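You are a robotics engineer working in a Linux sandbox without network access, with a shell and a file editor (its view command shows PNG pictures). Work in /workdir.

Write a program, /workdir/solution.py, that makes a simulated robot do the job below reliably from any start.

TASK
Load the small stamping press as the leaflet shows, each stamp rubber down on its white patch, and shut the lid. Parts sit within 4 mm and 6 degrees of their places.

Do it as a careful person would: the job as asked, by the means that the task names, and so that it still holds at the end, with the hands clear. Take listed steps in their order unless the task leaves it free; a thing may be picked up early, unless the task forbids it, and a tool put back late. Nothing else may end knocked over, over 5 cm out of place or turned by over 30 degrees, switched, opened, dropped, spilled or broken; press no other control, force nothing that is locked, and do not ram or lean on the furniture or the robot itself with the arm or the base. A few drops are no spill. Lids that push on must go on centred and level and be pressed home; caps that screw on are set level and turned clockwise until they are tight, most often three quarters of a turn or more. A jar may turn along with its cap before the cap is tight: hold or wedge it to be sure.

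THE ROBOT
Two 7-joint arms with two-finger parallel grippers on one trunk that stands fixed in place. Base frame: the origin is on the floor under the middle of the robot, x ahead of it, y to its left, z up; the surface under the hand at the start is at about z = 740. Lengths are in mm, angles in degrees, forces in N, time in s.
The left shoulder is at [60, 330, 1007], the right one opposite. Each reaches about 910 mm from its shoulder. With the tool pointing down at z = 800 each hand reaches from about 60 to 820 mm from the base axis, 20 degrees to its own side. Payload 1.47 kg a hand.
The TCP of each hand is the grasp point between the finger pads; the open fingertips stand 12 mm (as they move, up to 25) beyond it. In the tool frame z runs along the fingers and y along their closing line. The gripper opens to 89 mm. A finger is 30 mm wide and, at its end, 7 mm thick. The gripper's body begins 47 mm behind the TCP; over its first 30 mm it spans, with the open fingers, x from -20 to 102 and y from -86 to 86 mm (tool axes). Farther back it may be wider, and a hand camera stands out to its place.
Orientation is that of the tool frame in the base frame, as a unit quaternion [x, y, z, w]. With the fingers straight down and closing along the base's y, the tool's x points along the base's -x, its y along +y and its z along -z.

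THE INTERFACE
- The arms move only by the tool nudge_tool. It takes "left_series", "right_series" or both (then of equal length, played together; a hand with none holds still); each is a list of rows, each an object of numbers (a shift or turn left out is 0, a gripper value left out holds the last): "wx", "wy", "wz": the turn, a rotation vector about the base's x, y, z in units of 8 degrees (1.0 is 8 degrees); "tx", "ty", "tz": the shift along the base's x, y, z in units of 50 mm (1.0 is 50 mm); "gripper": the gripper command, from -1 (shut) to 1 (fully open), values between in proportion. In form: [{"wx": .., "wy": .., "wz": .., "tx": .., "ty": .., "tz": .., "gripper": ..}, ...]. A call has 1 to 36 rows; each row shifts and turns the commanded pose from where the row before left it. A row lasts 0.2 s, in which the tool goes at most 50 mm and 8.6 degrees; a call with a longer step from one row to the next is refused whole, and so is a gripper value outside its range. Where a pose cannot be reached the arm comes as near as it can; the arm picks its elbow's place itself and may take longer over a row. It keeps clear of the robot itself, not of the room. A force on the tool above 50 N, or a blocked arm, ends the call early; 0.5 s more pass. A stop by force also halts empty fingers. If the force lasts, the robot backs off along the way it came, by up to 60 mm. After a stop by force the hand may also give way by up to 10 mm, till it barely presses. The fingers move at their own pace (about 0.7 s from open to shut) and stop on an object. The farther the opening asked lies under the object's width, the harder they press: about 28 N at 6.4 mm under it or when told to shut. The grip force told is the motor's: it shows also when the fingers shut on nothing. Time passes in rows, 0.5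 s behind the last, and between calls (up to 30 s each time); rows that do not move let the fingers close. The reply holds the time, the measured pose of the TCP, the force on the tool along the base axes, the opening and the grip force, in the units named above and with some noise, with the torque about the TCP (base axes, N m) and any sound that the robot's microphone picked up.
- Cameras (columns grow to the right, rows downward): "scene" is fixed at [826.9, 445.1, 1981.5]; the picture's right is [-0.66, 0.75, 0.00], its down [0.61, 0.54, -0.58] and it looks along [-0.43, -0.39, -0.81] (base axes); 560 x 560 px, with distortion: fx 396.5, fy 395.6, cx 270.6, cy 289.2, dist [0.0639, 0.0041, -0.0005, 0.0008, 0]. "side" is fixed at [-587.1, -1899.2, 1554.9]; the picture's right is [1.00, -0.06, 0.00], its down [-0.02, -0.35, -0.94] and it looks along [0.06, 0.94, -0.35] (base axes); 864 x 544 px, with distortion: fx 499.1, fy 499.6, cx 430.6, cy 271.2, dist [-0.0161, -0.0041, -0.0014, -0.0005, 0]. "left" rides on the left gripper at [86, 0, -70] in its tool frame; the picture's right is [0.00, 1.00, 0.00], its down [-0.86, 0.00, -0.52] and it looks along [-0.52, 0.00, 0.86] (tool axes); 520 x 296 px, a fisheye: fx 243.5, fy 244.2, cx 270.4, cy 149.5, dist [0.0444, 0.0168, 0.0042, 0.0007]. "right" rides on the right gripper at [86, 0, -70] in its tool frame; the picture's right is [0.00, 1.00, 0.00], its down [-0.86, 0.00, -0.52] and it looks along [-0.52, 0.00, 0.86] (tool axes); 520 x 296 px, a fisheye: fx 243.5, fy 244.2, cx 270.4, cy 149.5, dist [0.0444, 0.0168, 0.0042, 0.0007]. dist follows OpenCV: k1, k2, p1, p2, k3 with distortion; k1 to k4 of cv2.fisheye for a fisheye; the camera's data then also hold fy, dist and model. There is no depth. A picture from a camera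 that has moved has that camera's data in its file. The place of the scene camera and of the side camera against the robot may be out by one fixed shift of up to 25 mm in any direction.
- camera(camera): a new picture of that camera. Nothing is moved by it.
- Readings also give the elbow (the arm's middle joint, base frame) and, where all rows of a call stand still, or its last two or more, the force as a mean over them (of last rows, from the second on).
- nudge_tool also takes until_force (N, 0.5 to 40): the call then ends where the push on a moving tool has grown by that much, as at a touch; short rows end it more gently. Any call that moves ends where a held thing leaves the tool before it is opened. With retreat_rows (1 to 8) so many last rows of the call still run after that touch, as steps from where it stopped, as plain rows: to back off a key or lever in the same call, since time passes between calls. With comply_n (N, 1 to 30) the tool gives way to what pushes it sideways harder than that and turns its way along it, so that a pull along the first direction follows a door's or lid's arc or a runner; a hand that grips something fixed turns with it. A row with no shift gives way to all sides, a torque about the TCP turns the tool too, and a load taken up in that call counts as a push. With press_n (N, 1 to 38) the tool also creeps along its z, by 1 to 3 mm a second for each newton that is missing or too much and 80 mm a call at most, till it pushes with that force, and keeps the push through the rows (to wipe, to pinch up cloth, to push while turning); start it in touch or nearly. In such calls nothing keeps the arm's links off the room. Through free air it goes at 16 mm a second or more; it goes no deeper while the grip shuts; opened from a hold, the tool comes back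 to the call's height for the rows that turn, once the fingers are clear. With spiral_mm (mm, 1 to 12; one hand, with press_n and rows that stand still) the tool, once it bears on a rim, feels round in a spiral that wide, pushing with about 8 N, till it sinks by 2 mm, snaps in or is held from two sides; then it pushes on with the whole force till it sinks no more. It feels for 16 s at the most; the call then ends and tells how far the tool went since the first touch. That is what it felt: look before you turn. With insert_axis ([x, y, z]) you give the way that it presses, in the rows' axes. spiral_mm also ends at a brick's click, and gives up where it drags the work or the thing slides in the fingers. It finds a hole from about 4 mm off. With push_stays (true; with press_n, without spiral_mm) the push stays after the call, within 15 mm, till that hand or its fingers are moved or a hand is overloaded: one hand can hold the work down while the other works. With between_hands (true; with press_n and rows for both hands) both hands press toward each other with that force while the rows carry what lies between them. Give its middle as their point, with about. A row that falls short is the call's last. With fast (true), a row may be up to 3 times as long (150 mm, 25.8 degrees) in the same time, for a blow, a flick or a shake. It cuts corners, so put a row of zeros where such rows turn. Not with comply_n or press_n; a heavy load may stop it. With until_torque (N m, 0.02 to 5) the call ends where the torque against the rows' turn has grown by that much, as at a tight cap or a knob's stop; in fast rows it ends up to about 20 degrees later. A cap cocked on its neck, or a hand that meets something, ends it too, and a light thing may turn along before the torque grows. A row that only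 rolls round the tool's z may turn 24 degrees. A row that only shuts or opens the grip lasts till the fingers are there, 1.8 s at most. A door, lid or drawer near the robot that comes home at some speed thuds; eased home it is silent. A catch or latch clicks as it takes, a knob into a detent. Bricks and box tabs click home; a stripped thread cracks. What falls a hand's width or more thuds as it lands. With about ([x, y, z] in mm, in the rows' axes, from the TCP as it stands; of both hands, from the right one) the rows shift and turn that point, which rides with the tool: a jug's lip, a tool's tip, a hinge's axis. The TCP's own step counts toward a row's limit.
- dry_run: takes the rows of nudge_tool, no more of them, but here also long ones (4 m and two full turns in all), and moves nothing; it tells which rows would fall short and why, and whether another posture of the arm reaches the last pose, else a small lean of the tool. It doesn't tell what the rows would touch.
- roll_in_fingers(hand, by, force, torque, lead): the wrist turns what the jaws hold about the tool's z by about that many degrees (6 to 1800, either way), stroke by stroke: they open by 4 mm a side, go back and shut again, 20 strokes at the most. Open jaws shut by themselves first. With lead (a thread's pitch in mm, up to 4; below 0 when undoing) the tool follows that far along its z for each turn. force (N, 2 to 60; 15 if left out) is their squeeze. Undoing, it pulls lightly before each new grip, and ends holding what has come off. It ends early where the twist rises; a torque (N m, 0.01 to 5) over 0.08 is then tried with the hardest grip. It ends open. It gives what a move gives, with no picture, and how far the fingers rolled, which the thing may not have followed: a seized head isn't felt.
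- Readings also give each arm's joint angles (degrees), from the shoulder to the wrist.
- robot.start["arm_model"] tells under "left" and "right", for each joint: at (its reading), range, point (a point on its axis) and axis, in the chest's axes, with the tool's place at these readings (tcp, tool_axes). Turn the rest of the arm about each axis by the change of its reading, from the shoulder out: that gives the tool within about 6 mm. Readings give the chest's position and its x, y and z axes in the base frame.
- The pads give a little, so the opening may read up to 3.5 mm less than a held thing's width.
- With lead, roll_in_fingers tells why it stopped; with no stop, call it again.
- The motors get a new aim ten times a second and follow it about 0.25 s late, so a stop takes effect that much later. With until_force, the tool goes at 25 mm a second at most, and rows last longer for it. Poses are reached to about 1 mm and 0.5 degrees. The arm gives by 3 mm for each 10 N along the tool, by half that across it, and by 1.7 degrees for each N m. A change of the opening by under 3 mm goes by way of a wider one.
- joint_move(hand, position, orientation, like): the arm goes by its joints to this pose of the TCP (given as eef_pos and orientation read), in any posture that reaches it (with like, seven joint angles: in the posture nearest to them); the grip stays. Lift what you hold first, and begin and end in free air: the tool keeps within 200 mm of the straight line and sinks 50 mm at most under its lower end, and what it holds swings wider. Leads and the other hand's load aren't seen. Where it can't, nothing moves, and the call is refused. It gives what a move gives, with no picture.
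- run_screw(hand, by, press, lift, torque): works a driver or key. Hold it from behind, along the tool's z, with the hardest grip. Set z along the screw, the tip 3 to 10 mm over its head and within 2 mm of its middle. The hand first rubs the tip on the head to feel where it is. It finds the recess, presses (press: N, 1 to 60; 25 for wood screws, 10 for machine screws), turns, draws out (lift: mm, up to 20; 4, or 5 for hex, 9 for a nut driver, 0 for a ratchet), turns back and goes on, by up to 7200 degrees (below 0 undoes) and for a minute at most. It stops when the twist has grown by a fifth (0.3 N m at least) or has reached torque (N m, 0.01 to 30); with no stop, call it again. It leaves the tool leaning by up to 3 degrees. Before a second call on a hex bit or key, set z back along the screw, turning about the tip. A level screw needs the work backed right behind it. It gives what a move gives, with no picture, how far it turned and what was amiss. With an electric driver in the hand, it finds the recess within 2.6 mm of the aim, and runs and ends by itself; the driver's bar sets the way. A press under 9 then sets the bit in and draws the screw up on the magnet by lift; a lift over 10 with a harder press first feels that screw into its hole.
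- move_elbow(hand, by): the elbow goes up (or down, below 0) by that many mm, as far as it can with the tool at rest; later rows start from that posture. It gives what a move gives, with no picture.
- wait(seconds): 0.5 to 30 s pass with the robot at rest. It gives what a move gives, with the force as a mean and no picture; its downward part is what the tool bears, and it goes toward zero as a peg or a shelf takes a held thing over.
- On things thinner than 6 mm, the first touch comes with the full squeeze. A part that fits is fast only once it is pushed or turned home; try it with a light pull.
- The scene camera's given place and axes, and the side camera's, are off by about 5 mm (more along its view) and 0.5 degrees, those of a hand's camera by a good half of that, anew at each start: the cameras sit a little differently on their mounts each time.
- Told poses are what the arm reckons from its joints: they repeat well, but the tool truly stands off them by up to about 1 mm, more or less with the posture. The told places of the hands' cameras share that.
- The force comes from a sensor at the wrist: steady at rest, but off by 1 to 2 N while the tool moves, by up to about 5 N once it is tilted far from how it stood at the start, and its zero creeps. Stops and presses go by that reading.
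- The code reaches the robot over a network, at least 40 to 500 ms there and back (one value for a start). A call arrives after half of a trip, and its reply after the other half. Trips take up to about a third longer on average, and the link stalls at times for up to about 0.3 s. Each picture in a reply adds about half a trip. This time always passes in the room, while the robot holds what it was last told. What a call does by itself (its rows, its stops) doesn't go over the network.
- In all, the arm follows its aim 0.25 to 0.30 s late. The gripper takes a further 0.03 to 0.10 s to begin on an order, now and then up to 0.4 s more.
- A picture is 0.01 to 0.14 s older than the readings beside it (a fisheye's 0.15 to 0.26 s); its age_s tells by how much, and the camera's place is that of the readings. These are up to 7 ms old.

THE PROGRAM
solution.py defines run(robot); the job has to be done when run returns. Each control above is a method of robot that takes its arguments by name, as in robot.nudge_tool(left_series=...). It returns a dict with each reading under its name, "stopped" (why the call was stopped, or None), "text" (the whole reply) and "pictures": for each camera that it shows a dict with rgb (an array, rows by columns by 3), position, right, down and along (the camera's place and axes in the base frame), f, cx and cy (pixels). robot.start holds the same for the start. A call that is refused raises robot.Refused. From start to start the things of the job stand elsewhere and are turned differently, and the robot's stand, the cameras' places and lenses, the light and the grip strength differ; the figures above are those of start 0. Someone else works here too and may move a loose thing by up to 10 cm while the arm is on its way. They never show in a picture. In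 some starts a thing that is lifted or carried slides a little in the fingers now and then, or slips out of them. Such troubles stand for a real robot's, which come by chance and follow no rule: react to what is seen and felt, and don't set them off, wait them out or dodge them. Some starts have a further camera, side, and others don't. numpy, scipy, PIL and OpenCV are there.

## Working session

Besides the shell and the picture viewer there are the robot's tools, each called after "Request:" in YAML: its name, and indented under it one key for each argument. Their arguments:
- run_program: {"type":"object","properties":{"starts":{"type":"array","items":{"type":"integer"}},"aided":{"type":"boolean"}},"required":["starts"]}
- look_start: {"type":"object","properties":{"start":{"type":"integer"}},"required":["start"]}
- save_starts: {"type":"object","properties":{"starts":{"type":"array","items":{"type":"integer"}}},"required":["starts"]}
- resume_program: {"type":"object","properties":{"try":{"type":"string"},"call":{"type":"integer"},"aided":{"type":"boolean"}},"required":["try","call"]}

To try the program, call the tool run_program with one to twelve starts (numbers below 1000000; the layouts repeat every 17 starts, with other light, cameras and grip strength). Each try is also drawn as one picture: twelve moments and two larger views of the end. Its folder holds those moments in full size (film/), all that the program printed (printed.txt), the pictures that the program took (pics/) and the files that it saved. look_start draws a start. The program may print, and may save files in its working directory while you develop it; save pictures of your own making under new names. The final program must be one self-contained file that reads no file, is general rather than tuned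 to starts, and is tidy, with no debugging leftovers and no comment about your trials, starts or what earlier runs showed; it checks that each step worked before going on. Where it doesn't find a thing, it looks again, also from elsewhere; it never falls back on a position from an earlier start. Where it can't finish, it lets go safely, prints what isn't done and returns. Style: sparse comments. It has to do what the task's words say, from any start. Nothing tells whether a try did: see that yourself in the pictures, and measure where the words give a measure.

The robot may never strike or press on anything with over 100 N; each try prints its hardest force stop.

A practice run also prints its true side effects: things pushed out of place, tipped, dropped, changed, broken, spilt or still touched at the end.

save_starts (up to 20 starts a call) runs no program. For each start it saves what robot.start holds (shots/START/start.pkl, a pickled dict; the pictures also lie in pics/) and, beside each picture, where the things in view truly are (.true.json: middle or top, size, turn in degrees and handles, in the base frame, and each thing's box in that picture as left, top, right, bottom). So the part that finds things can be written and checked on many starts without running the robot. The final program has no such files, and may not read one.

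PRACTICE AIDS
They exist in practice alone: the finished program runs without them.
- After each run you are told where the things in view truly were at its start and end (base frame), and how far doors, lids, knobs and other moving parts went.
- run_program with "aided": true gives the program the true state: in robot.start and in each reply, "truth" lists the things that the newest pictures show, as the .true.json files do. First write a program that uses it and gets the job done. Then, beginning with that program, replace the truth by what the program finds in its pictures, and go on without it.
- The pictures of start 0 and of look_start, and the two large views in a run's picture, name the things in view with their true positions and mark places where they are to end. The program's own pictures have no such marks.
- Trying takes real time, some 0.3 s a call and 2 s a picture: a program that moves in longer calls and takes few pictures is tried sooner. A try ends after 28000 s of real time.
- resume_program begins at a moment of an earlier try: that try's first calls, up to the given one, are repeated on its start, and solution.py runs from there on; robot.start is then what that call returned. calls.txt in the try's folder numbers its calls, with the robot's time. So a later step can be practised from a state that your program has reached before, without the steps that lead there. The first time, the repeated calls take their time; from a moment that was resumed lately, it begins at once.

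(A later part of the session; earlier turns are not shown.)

```bash
cd /workdir && ls && ls dev && cat mk.sh final.sh && wc -l dev/p*.py && cat dev/j2.py && cat dev/ed.py
```

```text
dev
final.sh
mk.sh
pics
runs
shots
show_truth.py
solution.py
start0
v
base.py
e1.py
e2.py
e3.py
e4.py
e5.py
e6.py
e7.py
e8.py
e9.py
ed.py
errs.py
final_v1.py
h.py
j2.py
judge.py
lay.py
lint.py
off.py
p1.py
p2.py
p2a.py
p2c.py
p2d.py
p2e.py
p3.py
p3b.py
p3c.py
r0.py
r_drag.py
r_rel.py
r_x.py
sheet.py
t_bias.py
t_cal.py
t_close.py
t_drift.py
t_hover.py
t_hover2.py
t_moved.py
t_pick.py
t_plan.py
t_rand.py
ut.py
x1.py
x2.py
x3.py
x_drop.py
x_force.py
cd /workdir; cat dev/p1.py dev/p2a.py dev/p2.py dev/p2c.py dev/p2d.py dev/p2e.py dev/p3*.py "$@" > solution.py; python3 -m pyflakes solution.py 2>/dev/null | head; python3 -c "import ast;ast.parse(open('solution.py').read())"
cd /workdir; cat dev/p1.py dev/p2a.py dev/p2.py dev/p2c.py dev/p2d.py dev/p2e.py dev/p3*.py | grep -v '^ *TRACE(' > solution.py; python3 -c "import ast;ast.parse(open('solution.py').read())"; wc -l solution.py
   457 dev/p1.py
   279 dev/p2.py
    43 dev/p2a.py
   211 dev/p2c.py
    59 dev/p2d.py
   144 dev/p2e.py
   403 dev/p3.py
   118 dev/p3b.py
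   473 dev/p3c.py
  2187 total
"""rows: start; press; daisy; butterfly; star; leaf; heart; greeting; 4 magnets; card; grid; pad  (x y yaw each)"""
import sys; sys.path.insert(0,'dev'); from judge import *
N=['small stamping press','daisy','butterfly','star','leaf','heart','greeting']+['teal']*4+['lilac','grid','foam']; Zs=[749]+[754]*6+[753]*4+[750,749,746]
for l in sys.stdin:
    f=l.strip().split(';')
    if len(f)>2: print(f[0],judge('; '.join(f'{n} middle [{v.split()[0]}, {v.split()[1]}, {z}], turned {v.split()[2]}' for n,z,v in zip(N,Zs,f[1:]))))
def sub(f,*pairs):
    p=f'/workdir/dev/{f}.py'; s=open(p).read()
    for a,b in zip(pairs[::2],pairs[1::2]):
        assert s.count(a)==1,(f,s.count(a),a); s=s.replace(a,b)
    open(p,'w').write(s)
```

```bash
cd /workdir && cat dev/p3c.py
```

```text
# ---------------------------------------------------------------- the magnets and stamps

class Parts:
    def __init__(self, bench, lid):
        self.bench, self.lid = bench, lid
        self.known, self.placed, self.mistaken, self.last_seen = [], bench.placed, [], {}
        for view in bench.overview:
            if view.arm is bench.left:
                self.spot(view, view.onto(view.centre, TABLE), 320)
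        self.board = np.median([part.pose.p for part in self.known if part.kind is not MAGNET] or [np.zeros(3)], 0)
        pointed = [part for part in self.known if part.kind in (HEART, BUTTERFLY)]
        if pointed:
            self.last_seen = dict.fromkeys(KINDS, max(pointed, key=lambda p: p.score).pose)
        for part in self.known:
            part.pose = self.as_before(part.kind, part.pose)
        TRACE("known", bench.left, [(p.kind.name[2:7], round(p.score, 2), *p.pose.p[:2].round().tolist()) for p in self.known])

    # what lies where

    def as_before(self, kind, pose):
        """Of the poses that look the same, the one that keeps a stamp's top side."""
        return kind.like(pose, self.last_seen.get(kind, pose))

    def loose(self, kind=None):
        return [part for part in self.known if part not in self.placed.values() and kind in (None, part.kind)]

    def goal(self, place):
        return self.bench.press @ self.bench.card @ place.pose

    def aside(self, place):
        """A magnet comes down this far beside its place, so as not to land on the card, and then slides up to it."""
        return self.bench.press.R @ np.abs(place.pose.R[:, 1]) * 3 * (place.kind is MAGNET)

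    def in_well(self, point):
        return (np.abs(self.bench.press.inv @ point)[:2] < FRAME).all()

    def from_lid(self, points):
        return np.min([Column(box.corners()).beside(points) for box in self.bench.lid_boxes(OPEN)], 0)

    def covered(self, part, margin=2.0):
        return not part.on_lid and self.from_lid(part.corners()).min() < margin

    def columns(self, without=None):
        """What the fingers have to keep clear of."""
        press = self.bench.press
        boxes = [Box(press @ Pose.flat(*(side * (FRAME + WELL) / 2), RIM - 8), (*np.where(side, 8, FRAME), 8))
                 for side in np.r_[np.eye(2), -np.eye(2)]]
        boxes += [self.bench.room["tray"], *(self.bench.lid_boxes(OPEN) if self.bench.lid_angle == OPEN else ())]
        return [Column(thing.corners()) for thing in boxes + self.known if thing and thing is not without]

    def look_alike(self, kind, points):
        """Whether the points meet the leaflet's pictures, the napkins or the lid's teal tab."""
        tab = self.bench.lid_boxes(self.bench.lid_angle)[1] if kind is MAGNET else None
        boxes = self.bench.room["leaflet"], self.bench.room["tray"], tab
        return any(box.distance(points).min() < 2 for box in boxes if box)

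    def spot(self, view, near, radius):
        """Notes the missing parts that the view shows."""
        near = np.r_[near[:2], TABLE + 8]
        for kind in dict.fromkeys(place.kind for place in PLACES if place not in self.placed):
            for score, pose in kind.spot(view, near, radius, 1.75)[:10]:
                if self.look_alike(kind, np.linspace(pose.p + 4 * Z, view.camera().p, 150)):
                    continue
                if any(k is kind and np.linalg.norm(pose.p - p) < 12 for k, p in self.mistaken):
                    continue
                rivals = [part for part in self.known if part.pose.gap(pose)[0] < 16]
                if all(score > part.score for part in rivals):
                    self.known = [part for part in self.known if part not in rivals]
                    self.known.append(Part(kind, self.as_before(kind, pose), score))
        for kind in KINDS:
            for part in sorted(self.loose(kind), key=lambda p: -p.score)[6 if kind is MAGNET else 2:]:
                self.known.remove(part)

    def look_around(self, point, turn=180):
        view = self.bench.look_over(point, turn, 260)
        if view is not None:
            self.spot(view, point, 230)
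            TRACE("around", view.arm, point[:2], [(p.kind.name[2:7], round(p.score, 2), *p.pose.p[:2].round().tolist()) for p in self.loose() if p.score < 1])

    def close_views(self, part, turn):
        """Two pictures from either side of the part."""
        point, options = part.pose.p, []
        for rank, arm in enumerate(self.bench.arms_for(point)):
            for lean, flip in itertools.product((0, 20, 35), (0, 180)):
                if not options or min(option[0] for option in options) > 2 * rank + lean / 20:
                    R = outward(arm, point, lean) @ rot(Z, part.pose.yaw + turn + flip) @ DOWN
                    tools = [Pose(point + R @ vec(-22, side, -75), R) for side in (-45, 45)]
                    tools = [tool + Z * max(0, RIM + 14 - (tool @ finger_points(89))[:, 2].min()) for tool in tools]
                    plan = arm.plan(tools, 89)
                    if plan:
                        options.append((plan[0] + 2 * rank + lean / 20, arm, plan[1], tools))
        if not options:
            return None
        _, arm, q, tools = min(options, key=lambda option: option[0])
        arm.travel(tools[0], q)
        first = arm.look()
        arm.follow(tools[1])
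        return [first, arm.look()]

    def inspect(self, part):
        """Measures the part and its neighbours from close by; forgets what is not there."""
        for turn in (0, 50, -70):
            views, tray = self.close_views(part, turn), self.bench.room["tray"]
            if views and self.in_well(part.pose.p):
                self.bench.track_press(views[1])
            if views and tray and tray.distance(part.pose.p) < 50:
                self.bench.room["tray"] = fit_tray(views, [tray.pose])
            found = views and locate(views, part.kind, part.pose, 30)
            TRACE("inspect", views and views[0].arm, part.kind.name, found and (found[0].p, round(found[0].yaw), found[0].R[2], round(found[1], 2)))
            if found:
                break
        if not found or self.look_alike(part.kind, found[0].p) or any(
                other.pose.gap(found[0])[0] < 6 for other in self.placed.values() if other is not part):
            self.known.remove(part)
            return False
        part.blocked = part.blocked if part.pose.gap(found[0])[0] < 5 else ()
        part.pose, part.score = levelled(found[0]), 1.0
        for other in self.loose():
            if other is not part and other.score < 1 and other.pose.gap(part.pose)[0] < 65:
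                found = locate(views, other.kind, other.pose, 15)
                if found and found[0].gap(part.pose)[0] > 6:
                    other.pose, other.score = levelled(found[0]), 1.0
                elif other.score < 0.7:
                    self.known.remove(other)
        return True

    def find(self, kind):
        """A loose part of that kind, freshly measured."""
        def promise(part):
            return part.score >= 0.65, not self.covered(part, 20), self.in_well(part.pose.p), part.score

        rounds = [self.bench.press.p]
        rounds += [vec(x, y, 0) for x, y in ((620, 220), (580, 430), (420, 280), (720, 60), (430, 20))]
        spots, self.mistaken = [*rounds, "lid", vec(740, 380, 0), vec(560, -220, 0), "again", *rounds], []
        for step in range(40):
            if self.loose(kind):
                part = max(self.loose(kind), key=promise)
                likely = part.score > 0.65
                if self.inspect(part):
                    return part
                self.mistaken.append((kind, part.pose.p))
                if likely:
                    self.look_around(part.pose.p)
            elif not spots:
                break
            elif not isinstance(spot := spots.pop(0), str):
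                self.look_around(spot, 180 if step % 2 else 110)
            elif spot == "lid":
                self.uncover()
            else:
                self.mistaken = []
        raise Trouble(f"{kind.name} is not to be found")

    @cached_property
    def bare(self):
        """The edge of the stamps' board hardly shows, so all around the stamps is left out."""
        points = plane((530, 150), (250, 350), 5, TABLE)
        off_board = np.linalg.norm(points - self.board, axis=-1) > 240
        return points[off_board & np.any([plain(view, points) for view in self.bench.overview], 0)]

    def clearings(self, near):
        """Free spots of the bench, the nearest first."""
        room = [Column(box.corners()) for box in self.bench.room.values() if box] + self.columns()
        gaps = [column.beside(self.bare) for column in room] + [self.from_lid(self.bare) - 10]
        spots = self.bare[np.min(gaps, 0) > 50]
        spots = spots[np.argsort(np.linalg.norm((spots - near)[:, :2], axis=1))]
        for _ in range(14):
            if len(spots):
                yield spots[0]
                spots = spots[np.linalg.norm(spots - spots[0], axis=1) > 70]

    # moving one part

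    def plan(self, part, goals, grips=None):
        """The handiest way to bring the part to one of the goals, or None. The fingers swing wide as they let go."""
        columns, options, best = self.columns(part), [], (np.inf, None)
        around = [column for column in columns if not part.on_lid or column.top > part.pose.p[2] + 4]
        for grip in grips or part.grips():
            fingers, take = finger_points(grip.width + 5), part.pose @ grip.tool
            spare = min([9] + [column.distance(take @ fingers) for column in around])
            risk = 15 * part.risk(take @ fingers)
            for goal in goals if spare > -0.5 else ():
                gap, swing = (min([9] + [column.distance(goal @ grip.tool @ points) for column in columns])
                              for points in (fingers, finger_points(grip.width + 14)))
                if gap > 0:
                    cost = (grip.cost + risk + max(0, 5 - spare) / 2 + max(0, 2 - gap) + max(0, 1 - swing)
                            + abs(part.pose.gap(goal)[1]) / 360)
                    opening = grip.width + 5 + np.clip(2 * spare - 3, 0, 0 if part.blocked else 4)
                    options.append((cost, grip, goal, opening))
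        for cost, grip, goal, opening in sorted(options, key=lambda option: option[0]):
            if cost > best[0] - 0.3:
                break
            take, put, height = part.pose @ grip.tool, goal @ grip.tool, self.carry_height(part.pose.p, goal.p)
            for rank, arm in enumerate(self.bench.arms_for(part.pose.p)):
                plan = arm.plan([take + Z * 40, take, *carried(take, put, grip, height), put, put + Z * 45], opening)
                if plan and cost + plan[0] + rank < best[0]:
                    best = cost + plan[0] + rank, Move(arm, plan[1], grip, goal, opening, height)
        return best[1]

    def carry_height(self, start, end):
        """As low as the way allows."""
        tall = [box for box in self.bench.room.values() if box and box.top > LID_TOP + 6]
        for height in (max(783, start[2] + 15), 835):
            way = np.linspace(np.r_[start[:2], height], np.r_[end[:2], height], 30)
            if all(d.min() >= min(42, d[0] - 2, d[-1] - 2) for d in (box.distance(way) for box in tall)):
                return height
        return 900

    @staticmethod
    def refit(view, part):
        """The part's pose in one picture, or None if it is not about where it was."""
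        pose, share = fit_marks([view], part.pose, part.kind.marks, (4, 4, 0, 0, 0, 4), (5, 3, 2))
        TRACE("refit", view.arm, part.kind.name, share, *part.pose.gap(pose))
        return pose if share > 0.5 else None

    def pick(self, part, move):
        """Returns the tool's pose at the grip."""
        arm, grip, take = move.arm, move.grip, part.pose @ move.grip.tool
        arm.grip(move.opening)
        arm.travel(take + Z * 40, move.q)
        view = arm.look()
        with_press = self.in_well(part.pose.p) and self.bench.track_press(view)
        pose = self.refit(view, part)
        part.doubted = not part.doubted and (pose is None or part.pose.gap(pose)[0] > 3.5)
        if part.doubted:
            raise Miss(f"{part.kind.name} is no longer there")
        if with_press and pose:
            take = pose @ grip.tool
        arm.follow(take + Z * 20, speed=60)
        arm.trim(take + Z * 20)
        if arm.follow(take + Z * 9, speed=12, guard=2) or arm.touch(-Z * 18, speed=5) is not None:
            floor = arm.pose.p[2] + part.kind.tip_gap - take.p[2]
        else:
            floor = 0.0
        TRACE("down", arm, floor, grip.width, move.opening, grip.cost)
        if floor < 4.5:
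            take += Z * min(max(floor, -1.5), floor / 2 + 1)
            arm.follow(take, speed=15)
            if -4.5 < arm.grip(0) - grip.width < 2.5:
                arm.loaded = True
                TRACE("held", arm)
                return take
            arm.grip(move.opening)
        part.blocked += (take @ finger_points(move.opening),)
        arm.follow(arm.aim + Z * 45, speed=60)
        raise Miss(f"the fingers got no hold of {part.kind.name}")

    def hold_check(self, part, move, stop):
        arm = move.arm
        if stop or arm.opening < move.grip.width - 5:
            TRACE("lost", arm, stop)
            last = arm.pose @ move.grip.tool.inv
            part.pose = Pose.flat(*last.p[:2], TABLE + 8, last.yaw)
            self.last_seen[part.kind], arm.loaded = part.pose, arm.opening >= move.grip.width - 5
            arm.let_go()
            raise Miss(f"{part.kind.name} slipped from the fingers")

    def release(self, part, arm):
        """Lets go from a little higher where the fingers' swing then passes over a neighbour."""
        swung = arm.pose @ finger_points(round(arm.opening) + 15)
        others = [Column(other.corners()) for other in self.placed.values()]
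        rise = next((up for up in range(5) if all(other.distance(swung + Z * up) > 0.5 for other in others)), 0)
        TRACE("release", arm, part.kind.name, rise)
        if rise:
            arm.follow(arm.aim + Z * rise, speed=20)
        arm.grip(arm.opening + 5)
        arm.loaded = False
        arm.follow(arm.aim + Z * 12, speed=20)
        arm.follow(arm.aim + Z * 38, speed=100)

    def set_down(self, part, move, put, unsure, aside=0.0):
        """Lets the part go where it touches down. Returns False, still holding it, if it touches much too early."""
        arm = move.arm
        if arm.follow(put + aside + Z * unsure, speed=15, guard=2) and arm.opening > move.grip.width - 5:
            return False
        for force in (1.5, 2.5, 3.5):
            arm.touch(Z * (put.p[2] - 5 - arm.aim.p[2]), speed=3, force=force)
            if arm.pose.p[2] < put.p[2] + 1.2:
                break
        TRACE("landed", arm, arm.force)
        if np.any(aside):
            arm.follow(arm.aim + (put.p - arm.aim.p) * (1, 1, 0), speed=3, guard=2)
        TRACE("put", arm, arm.pose.p - put.p, arm.force)
        self.hold_check(part, move, None)
        part.pose, part.blocked = Pose(arm.pose.p, put.R) @ move.grip.tool.inv, ()
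        self.last_seen[part.kind] = part.pose
        self.release(part, arm)
        return True

    def shift(self, part, move, aside=0.0):
        """Within the well, one picture places both the part and the press, so that its errors cancel.
        A magnet that is nearly there is slid, since it may lift the grid sheet with it."""
        arm, grip, in_press = move.arm, move.grip, self.in_well(move.goal.p)
        relative, brought = self.bench.press.inv @ move.goal, not self.in_well(part.pose.p)
        take, put = self.pick(part, move), move.goal @ grip.tool
        if part.kind is MAGNET and not brought and np.abs(part.pose.gap(move.goal)).max() < 10:
            level = self.bench.press @ relative @ grip.tool
            if self.set_down(part, move, level + Z * (take.p[2] - level.p[2]), 0.5, aside):
                part.pose.p[2] = move.goal.p[2]
                return
        lifted, hover = carried(take, put, grip, move.height)
        self.hold_check(part, move, arm.follow(take + Z * 8, speed=20, guard=15))
        self.hold_check(part, move, arm.follow(lifted, hover, speed=120))
        free = True
        if in_press:
            if brought:
                free = self.bench.track_press(arm.look()) and move.goal.gap(self.bench.press @ relative)[0] < 15
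            TRACE("hover", arm, free)
            put = self.bench.press @ relative @ grip.tool
        if free:
            self.hold_check(part, move, arm.follow(put + aside + Z * 20, speed=40))
            arm.trim(put + aside + Z * 20)
            if self.set_down(part, move, put, 6 if in_press else 14, aside):
                part.pose.p[2] = move.goal.p[2] if in_press else part.pose.p[2]
                return
        self.hold_check(part, move, arm.follow(hover, lifted, speed=120))
        if not self.set_down(part, move, take, 6):
            arm.let_go()
        self.bench.see_press()
        raise Miss(f"the place for {part.kind.name} was not free")

    # moving parts out of awkward places

    def set_aside(self, part, near, suits=lambda moved: True):
        for spot in self.clearings(near):
            lying = rot(Z, part.pose.yaw) @ rot(X, 90 * np.sign(part.pose.R[2, 1]) * part.on_side)
            goals = [Pose(spot + Z * (6 if part.on_side else 4), rot(Z, turn) @ lying) for turn in (0, 90, -90)]
            move = self.plan(part, goals, part.grips(by_the_end=True))
            if move and suits(move.goal):
                self.shift(part, move)
                return True
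        return False

    def topple(self, part):
        """Tips a magnet that lies on its side so far that it falls flat when let go."""
        side = np.sign(part.pose.R[2, 1])
        for spot in self.clearings(part.pose.p):
            goals = [Pose(spot + Z * 7.5, rot(Z, yaw) @ rot(X, side * 35)) for yaw in range(0, 360, 45)]
            move = not part.blocked and self.plan(part, goals, [part.grip(90 + 90 * side, 0, -10)])
            if move:
                self.shift(part, move)
                part.pose = Pose.flat(*part.pose.p[:2], part.pose.p[2] - 3.5, part.pose.yaw)
                return True
        return self.set_aside(part, vec(480, 250, 0))

    def drag(self, part):
        """Draws a magnet that cannot be gripped nearer and away from what hems it in."""
        def freedom(shift):
            corners = part.corners() + shift
            gaps = [box.distance(corners).min() for box in self.bench.room.values() if box]
            gaps += [column.beside(corners).min() for column in self.columns(part)]
            return min(60, *gaps) - np.linalg.norm(corners[0] - self.bench.arms_for(corners[0])[0].chain.shoulder) / 2

        shift, press = max((rot(Z, turn) @ X * 35 for turn in range(0, 360, 30)), key=freedom), self.bench.press
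        self.bench.slide(press.inv @ part.pose.p, part.corners()[:, 2].max(), press.R.T @ shift)
        part.pose += shift

    def uncover(self):
        """Moves away what lies under the open lid."""
        hidden = [part.pose.p for part in self.loose() if self.covered(part, 30)]
        point = np.mean(hidden or [self.bench.lid_boxes(OPEN)[1].pose.p], 0)
        with suppress(Miss), self.lid.raised(point):
            self.mistaken = []
            self.look_around(point)
            self.look_around(self.bench.lid_frame(OPEN) @ (0.75 * TAB), 150)
            for _ in range(10):
                hidden = [part for part in self.loose() if self.covered(part, 30)]
                if not hidden:
                    break
                part = max(hidden, key=lambda p: (-len(p.blocked), p.score))
                with suppress(Miss):
                    if self.inspect(part) and self.covered(part, 30) and not self.set_aside(part, part.pose.p):
                        self.known.remove(part)
                        self.mistaken.append((part.kind, part.pose.p))

    # the places

    def sits(self, part, place, within):
        """Measured both from the card and from the press."""
        card, goal = self.bench.press @ self.bench.card, self.goal(place)
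        distance, turn = np.abs([true.gap(part.kind.like(part.pose, true))
                                 for true in (card @ place.pose, self.bench.press @ CORNERED @ place.pose)]).max(0)
        over_card = Box(card + Z * CARD_TOP, (*CARD.half[:2], 20))
        overlap = -over_card.distance(part.corners()).min() if part.kind is MAGNET else 0
        TRACE("sits", None, part.kind.name, distance, turn, part.pose.p[2] - goal.p[2], overlap)
        return (distance < within and turn < 1.5 * within and overlap < 1.8
                and not part.tilted and abs(part.pose.p[2] - goal.p[2]) < 3)

    def check(self, view, part, place, within):
        """Looks from close by unless the one picture leaves room to spare."""
        pose = self.refit(view, part)
        part.pose = pose or part.pose
        if pose and self.sits(part, place, within - 0.6):
            return True
        return self.inspect(part) and self.sits(part, place, within)

    def fill(self, place):
        for attempt in range(12):
            try:
                part = self.find(place.kind)
                turns = (0, 180) if place.kind is MAGNET else (0,)
                goals = [self.goal(place) @ Pose.flat(0, 0, 0, turn) for turn in turns]
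                awkward = self.covered(part) or part.on_side or part.tilted or part.blocked
                move = not awkward and self.plan(part, goals)
                if move:
                    self.shift(part, move, self.aside(place))
                    view = move.arm.look()
                    self.bench.track_press(view)
                    if self.check(view, part, place, min(2.7 + 0.15 * attempt, 3.3)):
                        self.placed[place] = part
                        return
                elif not self.covered(part) and (self.topple(part) if part.on_side else self.relay(part, goals)):
                    continue
                elif self.covered(part, 30):
                    self.uncover()
                elif part.kind is MAGNET:
                    self.drag(part)
            except Miss:
                TRACE("miss", None, str(sys.exc_info()[1]))
                continue
        raise Trouble(f"{place.kind.name} cannot be brought to its place")

    def relay(self, part, goals):
        """Puts the part where it can be gripped anew, perhaps by the other hand."""
        def suits(pose):
            known, self.known = self.known, [other for other in self.known if other is not part]
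            move, self.known = self.plan(Part(part.kind, pose), goals), known
            return move is not None

        return self.set_aside(part, vec(460, (part.pose.p[1] + goals[0].p[1]) / 2, 0), suits)

    def load(self, places):
        for within in (3.0, 3.2, 3.4, 3.7):
            for place in places:
                if place not in self.placed:
                    self.fill(place)
            view = self.bench.see_press()
            for place, part in list(self.placed.items()):
                if not self.check(view, part, place, within):
                    del self.placed[place]
            if len(self.placed) == len(places):
                return
        raise Trouble("the parts do not stay in their places")


def run(robot):
    bench = Bench(robot)
    lid = Lid(bench)
    steps = ["opening the lid", "foam pad", "grid sheet", "card", "magnets", "stamps", "shutting the lid"]
    TRACE("start", bench)
    try:
        bench.survey()
        sheets = Sheets(bench)
        lid.turn_to(OPEN)
        steps.pop(0)
        for sheet in (PAD, GRID, CARD):
            sheets.load(sheet)
            steps.pop(0)
        parts = Parts(bench, lid)
        parts.load(PLACES[:4])
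        sheets.corner_card(2.2)
        steps.pop(0)
        parts.load(PLACES)
        steps.pop(0)
        lid.turn_to(0.0)
        print("The press is loaded and shut.")
    except (Trouble, robot.Refused) as trouble:
        print(f"Not done: {', '.join(steps)} ({trouble}).")
    for arm in (bench.left, bench.right):
        with suppress(Trouble, robot.Refused):
            arm.let_go()
```

```bash
cd /workdir && ls runs | tail -20 && cat dev/p2e.py && cat dev/x3.py && cat dev/judge.py
```

```text
059_start240
059_start241
059_start242
059_start243
059_start244
059_start245
059_start246
060_start235
061_start235
062_start235
063_start235
064_start235
065_start235
066_start235
067_start246
068_start246
069_start240
069_start242
069_start244
069_start246


# ---------------------------------------------------------------- where the small parts go and how they are held

CARD_TOP, CORNERED = 750.3, Pose.flat(*(CARD.half[:2] - WELL))
HINGE, LID_TOP, OPEN, RAISED = vec(96, 0, 759), 766.0, 178.0, 45.0
TAB, TAB_HALF = vec(-194, 0, 2.8), (7, 24, 4)


@dataclass(eq=False)
class Place:
    """Where a part belongs, measured from the middle of the card."""
    kind: Kind
    pose: Pose


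PLACES = [Place(kind, Pose.flat(x, y, CARD_TOP + (3 if kind is MAGNET else 4), yaw)) for kind, x, y, yaw in (
    (MAGNET, -26, 87, 0), (MAGNET, 29, 87, 0), (MAGNET, 63, 45, 90), (MAGNET, 63, -45, 90),
    (STAR, 31.3, 3.7, 0), (BUTTERFLY, 29.4, 55.3, -15), (DAISY, -21.8, 42.4, 0),
    (GREETING, 2.2, -58.3, 0), (LEAF, -35.2, -15.9, 20), (HEART, -0.9, -16.3, 0))]
KINDS = list(dict.fromkeys(place.kind for place in PLACES))


class Column:
    """The room in and under a convex body."""

    def __init__(self, corners):
        self.sides, self.top = ConvexHull(corners[:, :2]).equations, corners[:, 2].max()

    def beside(self, points):
        return (points[..., :2] @ self.sides[:, :2].T + self.sides[:, 2]).max(-1)

    def distance(self, points):
        return np.maximum(self.beside(points), points[..., 2] - self.top).min()


@cache
def finger_points(opening):
    rings = [(x, y * thick, up) for up, thick in ((0, 7), (5, 7), (11, 13), (18, 13), (30, 16))
             for x in range(-15, 16, 3) for y in (0, 0.5, 1)]
    return np.array([(x, s * (opening / 2 + y), tip_reach(opening) - up) for x, y, up in rings for s in (-1, 1)])


def lowest_corner(R, opening):
    """The point between the fingertips' lowest corners, in the tool frame."""
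    return np.r_[-np.sign(R[2, :2].round(1)) * (15, opening / 2 + 7), tip_reach(opening)]


@dataclass
class Grip:
    tool: Pose
    width: float
    cost: float


@dataclass(eq=False)
class Part:
    kind: Kind
    pose: Pose
    score: float = 1.0
    blocked: tuple = ()
    doubted: bool = False

    @property
    def on_side(self):
        return abs(self.pose.R[2, 1]) > 0.7

    @property
    def on_lid(self):
        return self.pose.p[2] > RIM + 2

    @property
    def tilted(self):
        return np.abs(self.pose.R[2]).max() < cos(3)

    def corners(self, pose=None):
        return (pose or self.pose) @ np.array([(*xy, z) for xy in self.kind.shape for z in (-4, 4)])

    def grip(self, closing, lean=0.0, offset=0.0):
        """The fingers close along that direction, lean about it and end a little above the part's foot."""
        resting = Pose(np.zeros(3), rot(X, 90 * np.sign(self.pose.R[2, 1]) * self.on_side))
        corners, level = self.corners(resting), rot(Z, closing - 90)
        R, span = level @ rot(Y, lean) @ DOWN, corners @ level[:, 1]
        corner = lowest_corner(R, np.ptp(span))
        p = level @ vec(offset, (span.max() + span.min()) / 2, 0) - R @ (corner * (min(1, abs(lean) / 35), 1, 1))
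        p[2] = corners[:, 2].min() + self.kind.tip_gap - R[2] @ corner
        usual = closing % 180 in ((90,) if self.kind is MAGNET else self.kind.grips)
        cost = abs(lean) / 12 + abs(offset) / 9 + (0 if usual else 2)
        return Grip(resting.inv @ Pose(p, R), round(np.ptp(span)), cost)

    def grips(self, by_the_end=False):
        def ways(closing):
            length = np.ptp(self.corners(Pose.flat(0, 0, 0, -closing))[:, 1])
            others = [(0, 9), (15, 0), (30, 0), (42, 0)]
            if by_the_end:
                others += [(0, length / 2 + 8), (0, length / 4 + 9), (30, length / 2 - 5), (30, 5 - length / 2)]
            return [(0, 0)] + [(s * lean, s * offset) for lean, offset in others for s in (-1, 1)]

        closings = {*self.kind.grips, 0} if by_the_end else self.kind.grips
        return [self.grip(closing + turn, *way) for closing in closings for turn in (0, 180) for way in ways(closing)]

    def risk(self, fingers):
        """How likely fingers at those points are stopped by an unseen straight step that stopped the earlier ones."""
        def stopped(points):
            low = points[points[:, 2] < self.corners()[:, 2].min() + 9]
            beyond = (low @ sides).max(0, initial=-np.inf) - (self.corners() @ sides).max(0)
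            return ramp(beyond - np.arange(0, 18, 1.5)[:, None], -1.5, 1)

        if not self.blocked:
            return 0.0
        sides = np.array([rot(Z, turn) @ X for turn in range(0, 360, 10)]).T
        weight = np.prod([stopped(points) + 0.003 for points in self.blocked], 0)
        return (weight * stopped(fingers)).sum() / weight.sum()


@dataclass
class Move:
    arm: Arm
    q: np.ndarray
    grip: Grip
    goal: Pose
    opening: float
    height: float


def carried(take, put, grip, height):
    """Tool poses for a carry with the part's middle at that height."""
    return [tool + Z * (height - (tool @ grip.tool.inv).p[2]) for tool in (take, put)]


def levelled(pose):
    """Takes a slight tilt for an error of measurement."""
    up = pose.R[:, np.abs(pose.R[2]).argmax()]
    axis = np.cross(up * np.sign(up[2]), Z)
    return pose if np.linalg.norm(axis) > sin(7) else Pose(pose.p, rot(axis, np.degrees(1)) @ pose.R)


def plain(view, points):
    """Where a level grid of 5 mm shows nothing but bare table, mat or board for 45 mm around."""
    looks = cv2.GaussianBlur(np.dstack([view.hue, 0.3 * view.logs.mean(2)]), (0, 0), 1.5)
    values, seen = view.sample(points, looks)
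    disc = cv2.getStructuringElement(cv2.MORPH_ELLIPSE, (19, 19))
    even = (cv2.morphologyEx(values, cv2.MORPH_GRADIENT, disc) < 0.14).all(-1)
    return even & (cv2.erode(np.uint8(seen), disc) > 0) & (view.sample(points, grey(view))[0] < 0.5)


import pickle, traceback, sys
OUT=open('trace.txt','w')
def say(*a): print(*a,file=OUT,flush=True)
LOG=[]; WATCH=['']; B=[None]; SEEN={}; EV=[]
_look=Arm.look
def look(self):
    v=_look(self); b=B[0]
    LOG.append(dict(tag=traceback.extract_stack(limit=3)[1].name,t=self.state['t'],side=self.side,pic=self.state['pictures'][self.side],tool=(v.tool.p,v.tool.R),opening=v.opening,truth=self.state.get('truth'),extra=(self.mount.copy(),self.gain.copy()),press=b.press and (b.press.p,b.press.R),card=b.card and (b.card.p,b.card.R)))
    return v
Arm.look=look
_call=Arm._call
def call(self,control,**a):
    try: r=_call(self,control,**a)
    except self.robot.Refused as e:
        say('REFUSED',control,str(e)[:150]); raise
    for w in ('heard','leant'):
        for l in r['text'].split('\n'):
            if w in l: say(f"{self.state['t']:.0f} NOTE",control,l[:100])
    if r['stopped'] and 'until_force' not in a: say(f"{self.state['t']:.0f} STOP",control,r['stopped'][:120])
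    return r
Arm._call=call
np.set_printoptions(suppress=True,precision=1,linewidth=200)
def fmt(x):
    if isinstance(x,(float,np.floating)): return f'{x:.2f}' if abs(x)<1 else f'{x:.1f}'
    if isinstance(x,str): return x[:50]
    if isinstance(x,tuple): return ' '.join(fmt(y) for y in x)
    return str(x)
def TRACE(tag,arm,*a):
    if tag=='start': B[0]=arm; return
    st=B[0].left.state; out=''
    if arm: out=f" {arm.side[0]} o{arm.opening}"
    if tag in ('pinch','out','hover','side','floor','ladder','card','slide','held','put','lost','sits','swing') and st.get('truth'):
        pr=[t for t in st['truth'] if 'stamping press' in t['name']]
        P=Pose.flat(*pr[0]['centre'][:2],0,pr[0]['yaw'])@Pose.flat(-3.5,0) if pr else B[0].press
        for t in st['truth']:
            if 'size' not in t: continue
            key=(t['name'],tuple(t['centre']))
            if key not in SEEN and len(SEEN) and 'board' not in t['name']:
                if tag in('held','hover','out','pinch','put') and arm and 'press' not in t['name']: out+=f" |{t['name'][:6]} hand{arm.pose.inv@vec(*t['centre'])} y{wrap(t['yaw']-arm.pose.yaw,180):.0f} t{t['tilt']}"
                else: out+=f" |{t['name'][:6]} {P.inv@vec(*t['centre'])} y{wrap(t['yaw']-P.yaw):.0f} t{t['tilt']}"
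        for t in st['truth']: SEEN[(t['name'],tuple(t['centre']))]=1
    if tag in ('miss','lost','slid'): EV.append(f"{st['t']:.0f}{tag}")
    say(f"{st['t']:.0f} {tag}",*[fmt(x) for x in a],out)
_run=run
def judge(robot):
    T={}
    for e in LOG[-1:]+[dict(truth=robot.camera(camera='scene').get('truth'))]:
        T={}
        for t in e['truth'] or []: 'size' in t and T.setdefault((t['name'],tuple(t['centre'])),t)
        lid=[t['now'] for t in e['truth'] or [] if 'now' in t]
    T=list(T.values()); pr=[t for t in T if 'stamping press' in t['name']]
    if not pr: return ''
    P=Pose.flat(*pr[0]['centre'][:2],0,B[0].press.yaw)@Pose.flat(-3.5,0); out=[]
    for n,goal,sym,tl in [('foam',Pose.flat(0,0,746),180,None),('grid',Pose.flat(0,0,749),180,0),('lilac',CORNERED+Z*750,360,0)]+[('teal' if pl.kind is MAGNET else pl.kind.name.split()[1],CORNERED@pl.pose@Pose.flat(0,1.53*(pl.kind is STAR),0,180),180 if pl.kind is MAGNET else 360,0 if pl.kind is MAGNET else 180) for pl in PLACES]:
        g=P@goal; c=[t for t in T if n in t['name']]
        if not c: out.append(n[:2]+'?'); continue
        t=min(c,key=lambda t:np.linalg.norm(g.p-t['centre'])); d=np.linalg.norm(g.p-t['centre']); a=wrap(t['yaw']-g.yaw,sym)
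        out.append(f"{n[:2]}{d:.1f}"+(f"/y{a:.0f}" if abs(a)>2 else '')+(f"/t{t['tilt']}" if tl is not None and abs(t['tilt']-tl)>1 else ''))
    return ' '.join(out)+f' lid{lid}'
def run(robot):
    try: _run(robot)
    finally:
        pickle.dump(dict(log=LOG,truth=robot.start.get('truth') or []),open('log.pkl','wb'))
        b=B[0]; r=judge(robot) if robot.start.get('truth') and b.press else ''
        print(r,' '.join(EV[:12])); say('END',r)
"""usage: python3 dev/judge.py < text of the reply ; judges 'truly, at the end' lines"""
import sys,re,numpy as np
PL=[('teal',-26,87,0),('teal',29,87,0),('teal',63,45,90),('teal',63,-45,90),('star',31.3,5.23,0),('butterfly',29.4,55.3,-15),('daisy',-21.8,42.4,0),('greeting',2.2,-58.3,0),('leaf',-35.2,-15.9,20),('heart',-.9,-16.3,0)]
def R(a): a=np.radians(a); return np.array([[np.cos(a),-np.sin(a)],[np.sin(a),np.cos(a)]])
def wrap(a,p): return (a+p/2)%p-p/2
def judge(line):
    T=[(n.strip(),np.array(eval(p)),float(y)) for n,p,y in re.findall(r'([a-z\- ]+) middle (\[[^\]]*\]), turned (-?[\d.]+)',line)]
    _,c,yaw=[t for t in T if 'stamping press' in t[0]][0]; o=c[:2]+R(yaw)@[-3.5,0]; out=[]; worst=[0,0]
    for n,x,y,a,z,sym in [('foam',0,0,0,746,180),('grid',0,0,0,749,180),('lilac',-18,-18,0,750,360)]+[(n,x-18,y-18,a+180,753 if n=='teal' else 754,180 if n=='teal' else 360) for n,x,y,a in PL]:
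        g=np.r_[o+R(yaw)@[x,y],z]; c=[t for t in T if n in t[0]]
        if not c: out.append(n[:2]+'?'); continue
        t=min(c,key=lambda t:np.linalg.norm(t[1]-g)); d=np.linalg.norm(t[1]-g); e=wrap(t[2]-yaw-a,sym)
        out.append(f'{n[:2]}{d:.1f}'+(f'/y{e:.0f}' if abs(e)>2 else '')); worst=np.maximum(worst,(d,abs(e)))
    return ' '.join(out)+f'  worst {worst[0]:.1f} mm {worst[1]:.0f} deg'
if __name__=='__main__':
    for l in sys.stdin:
        if 'at the end (base' in l: print(judge(l))
```

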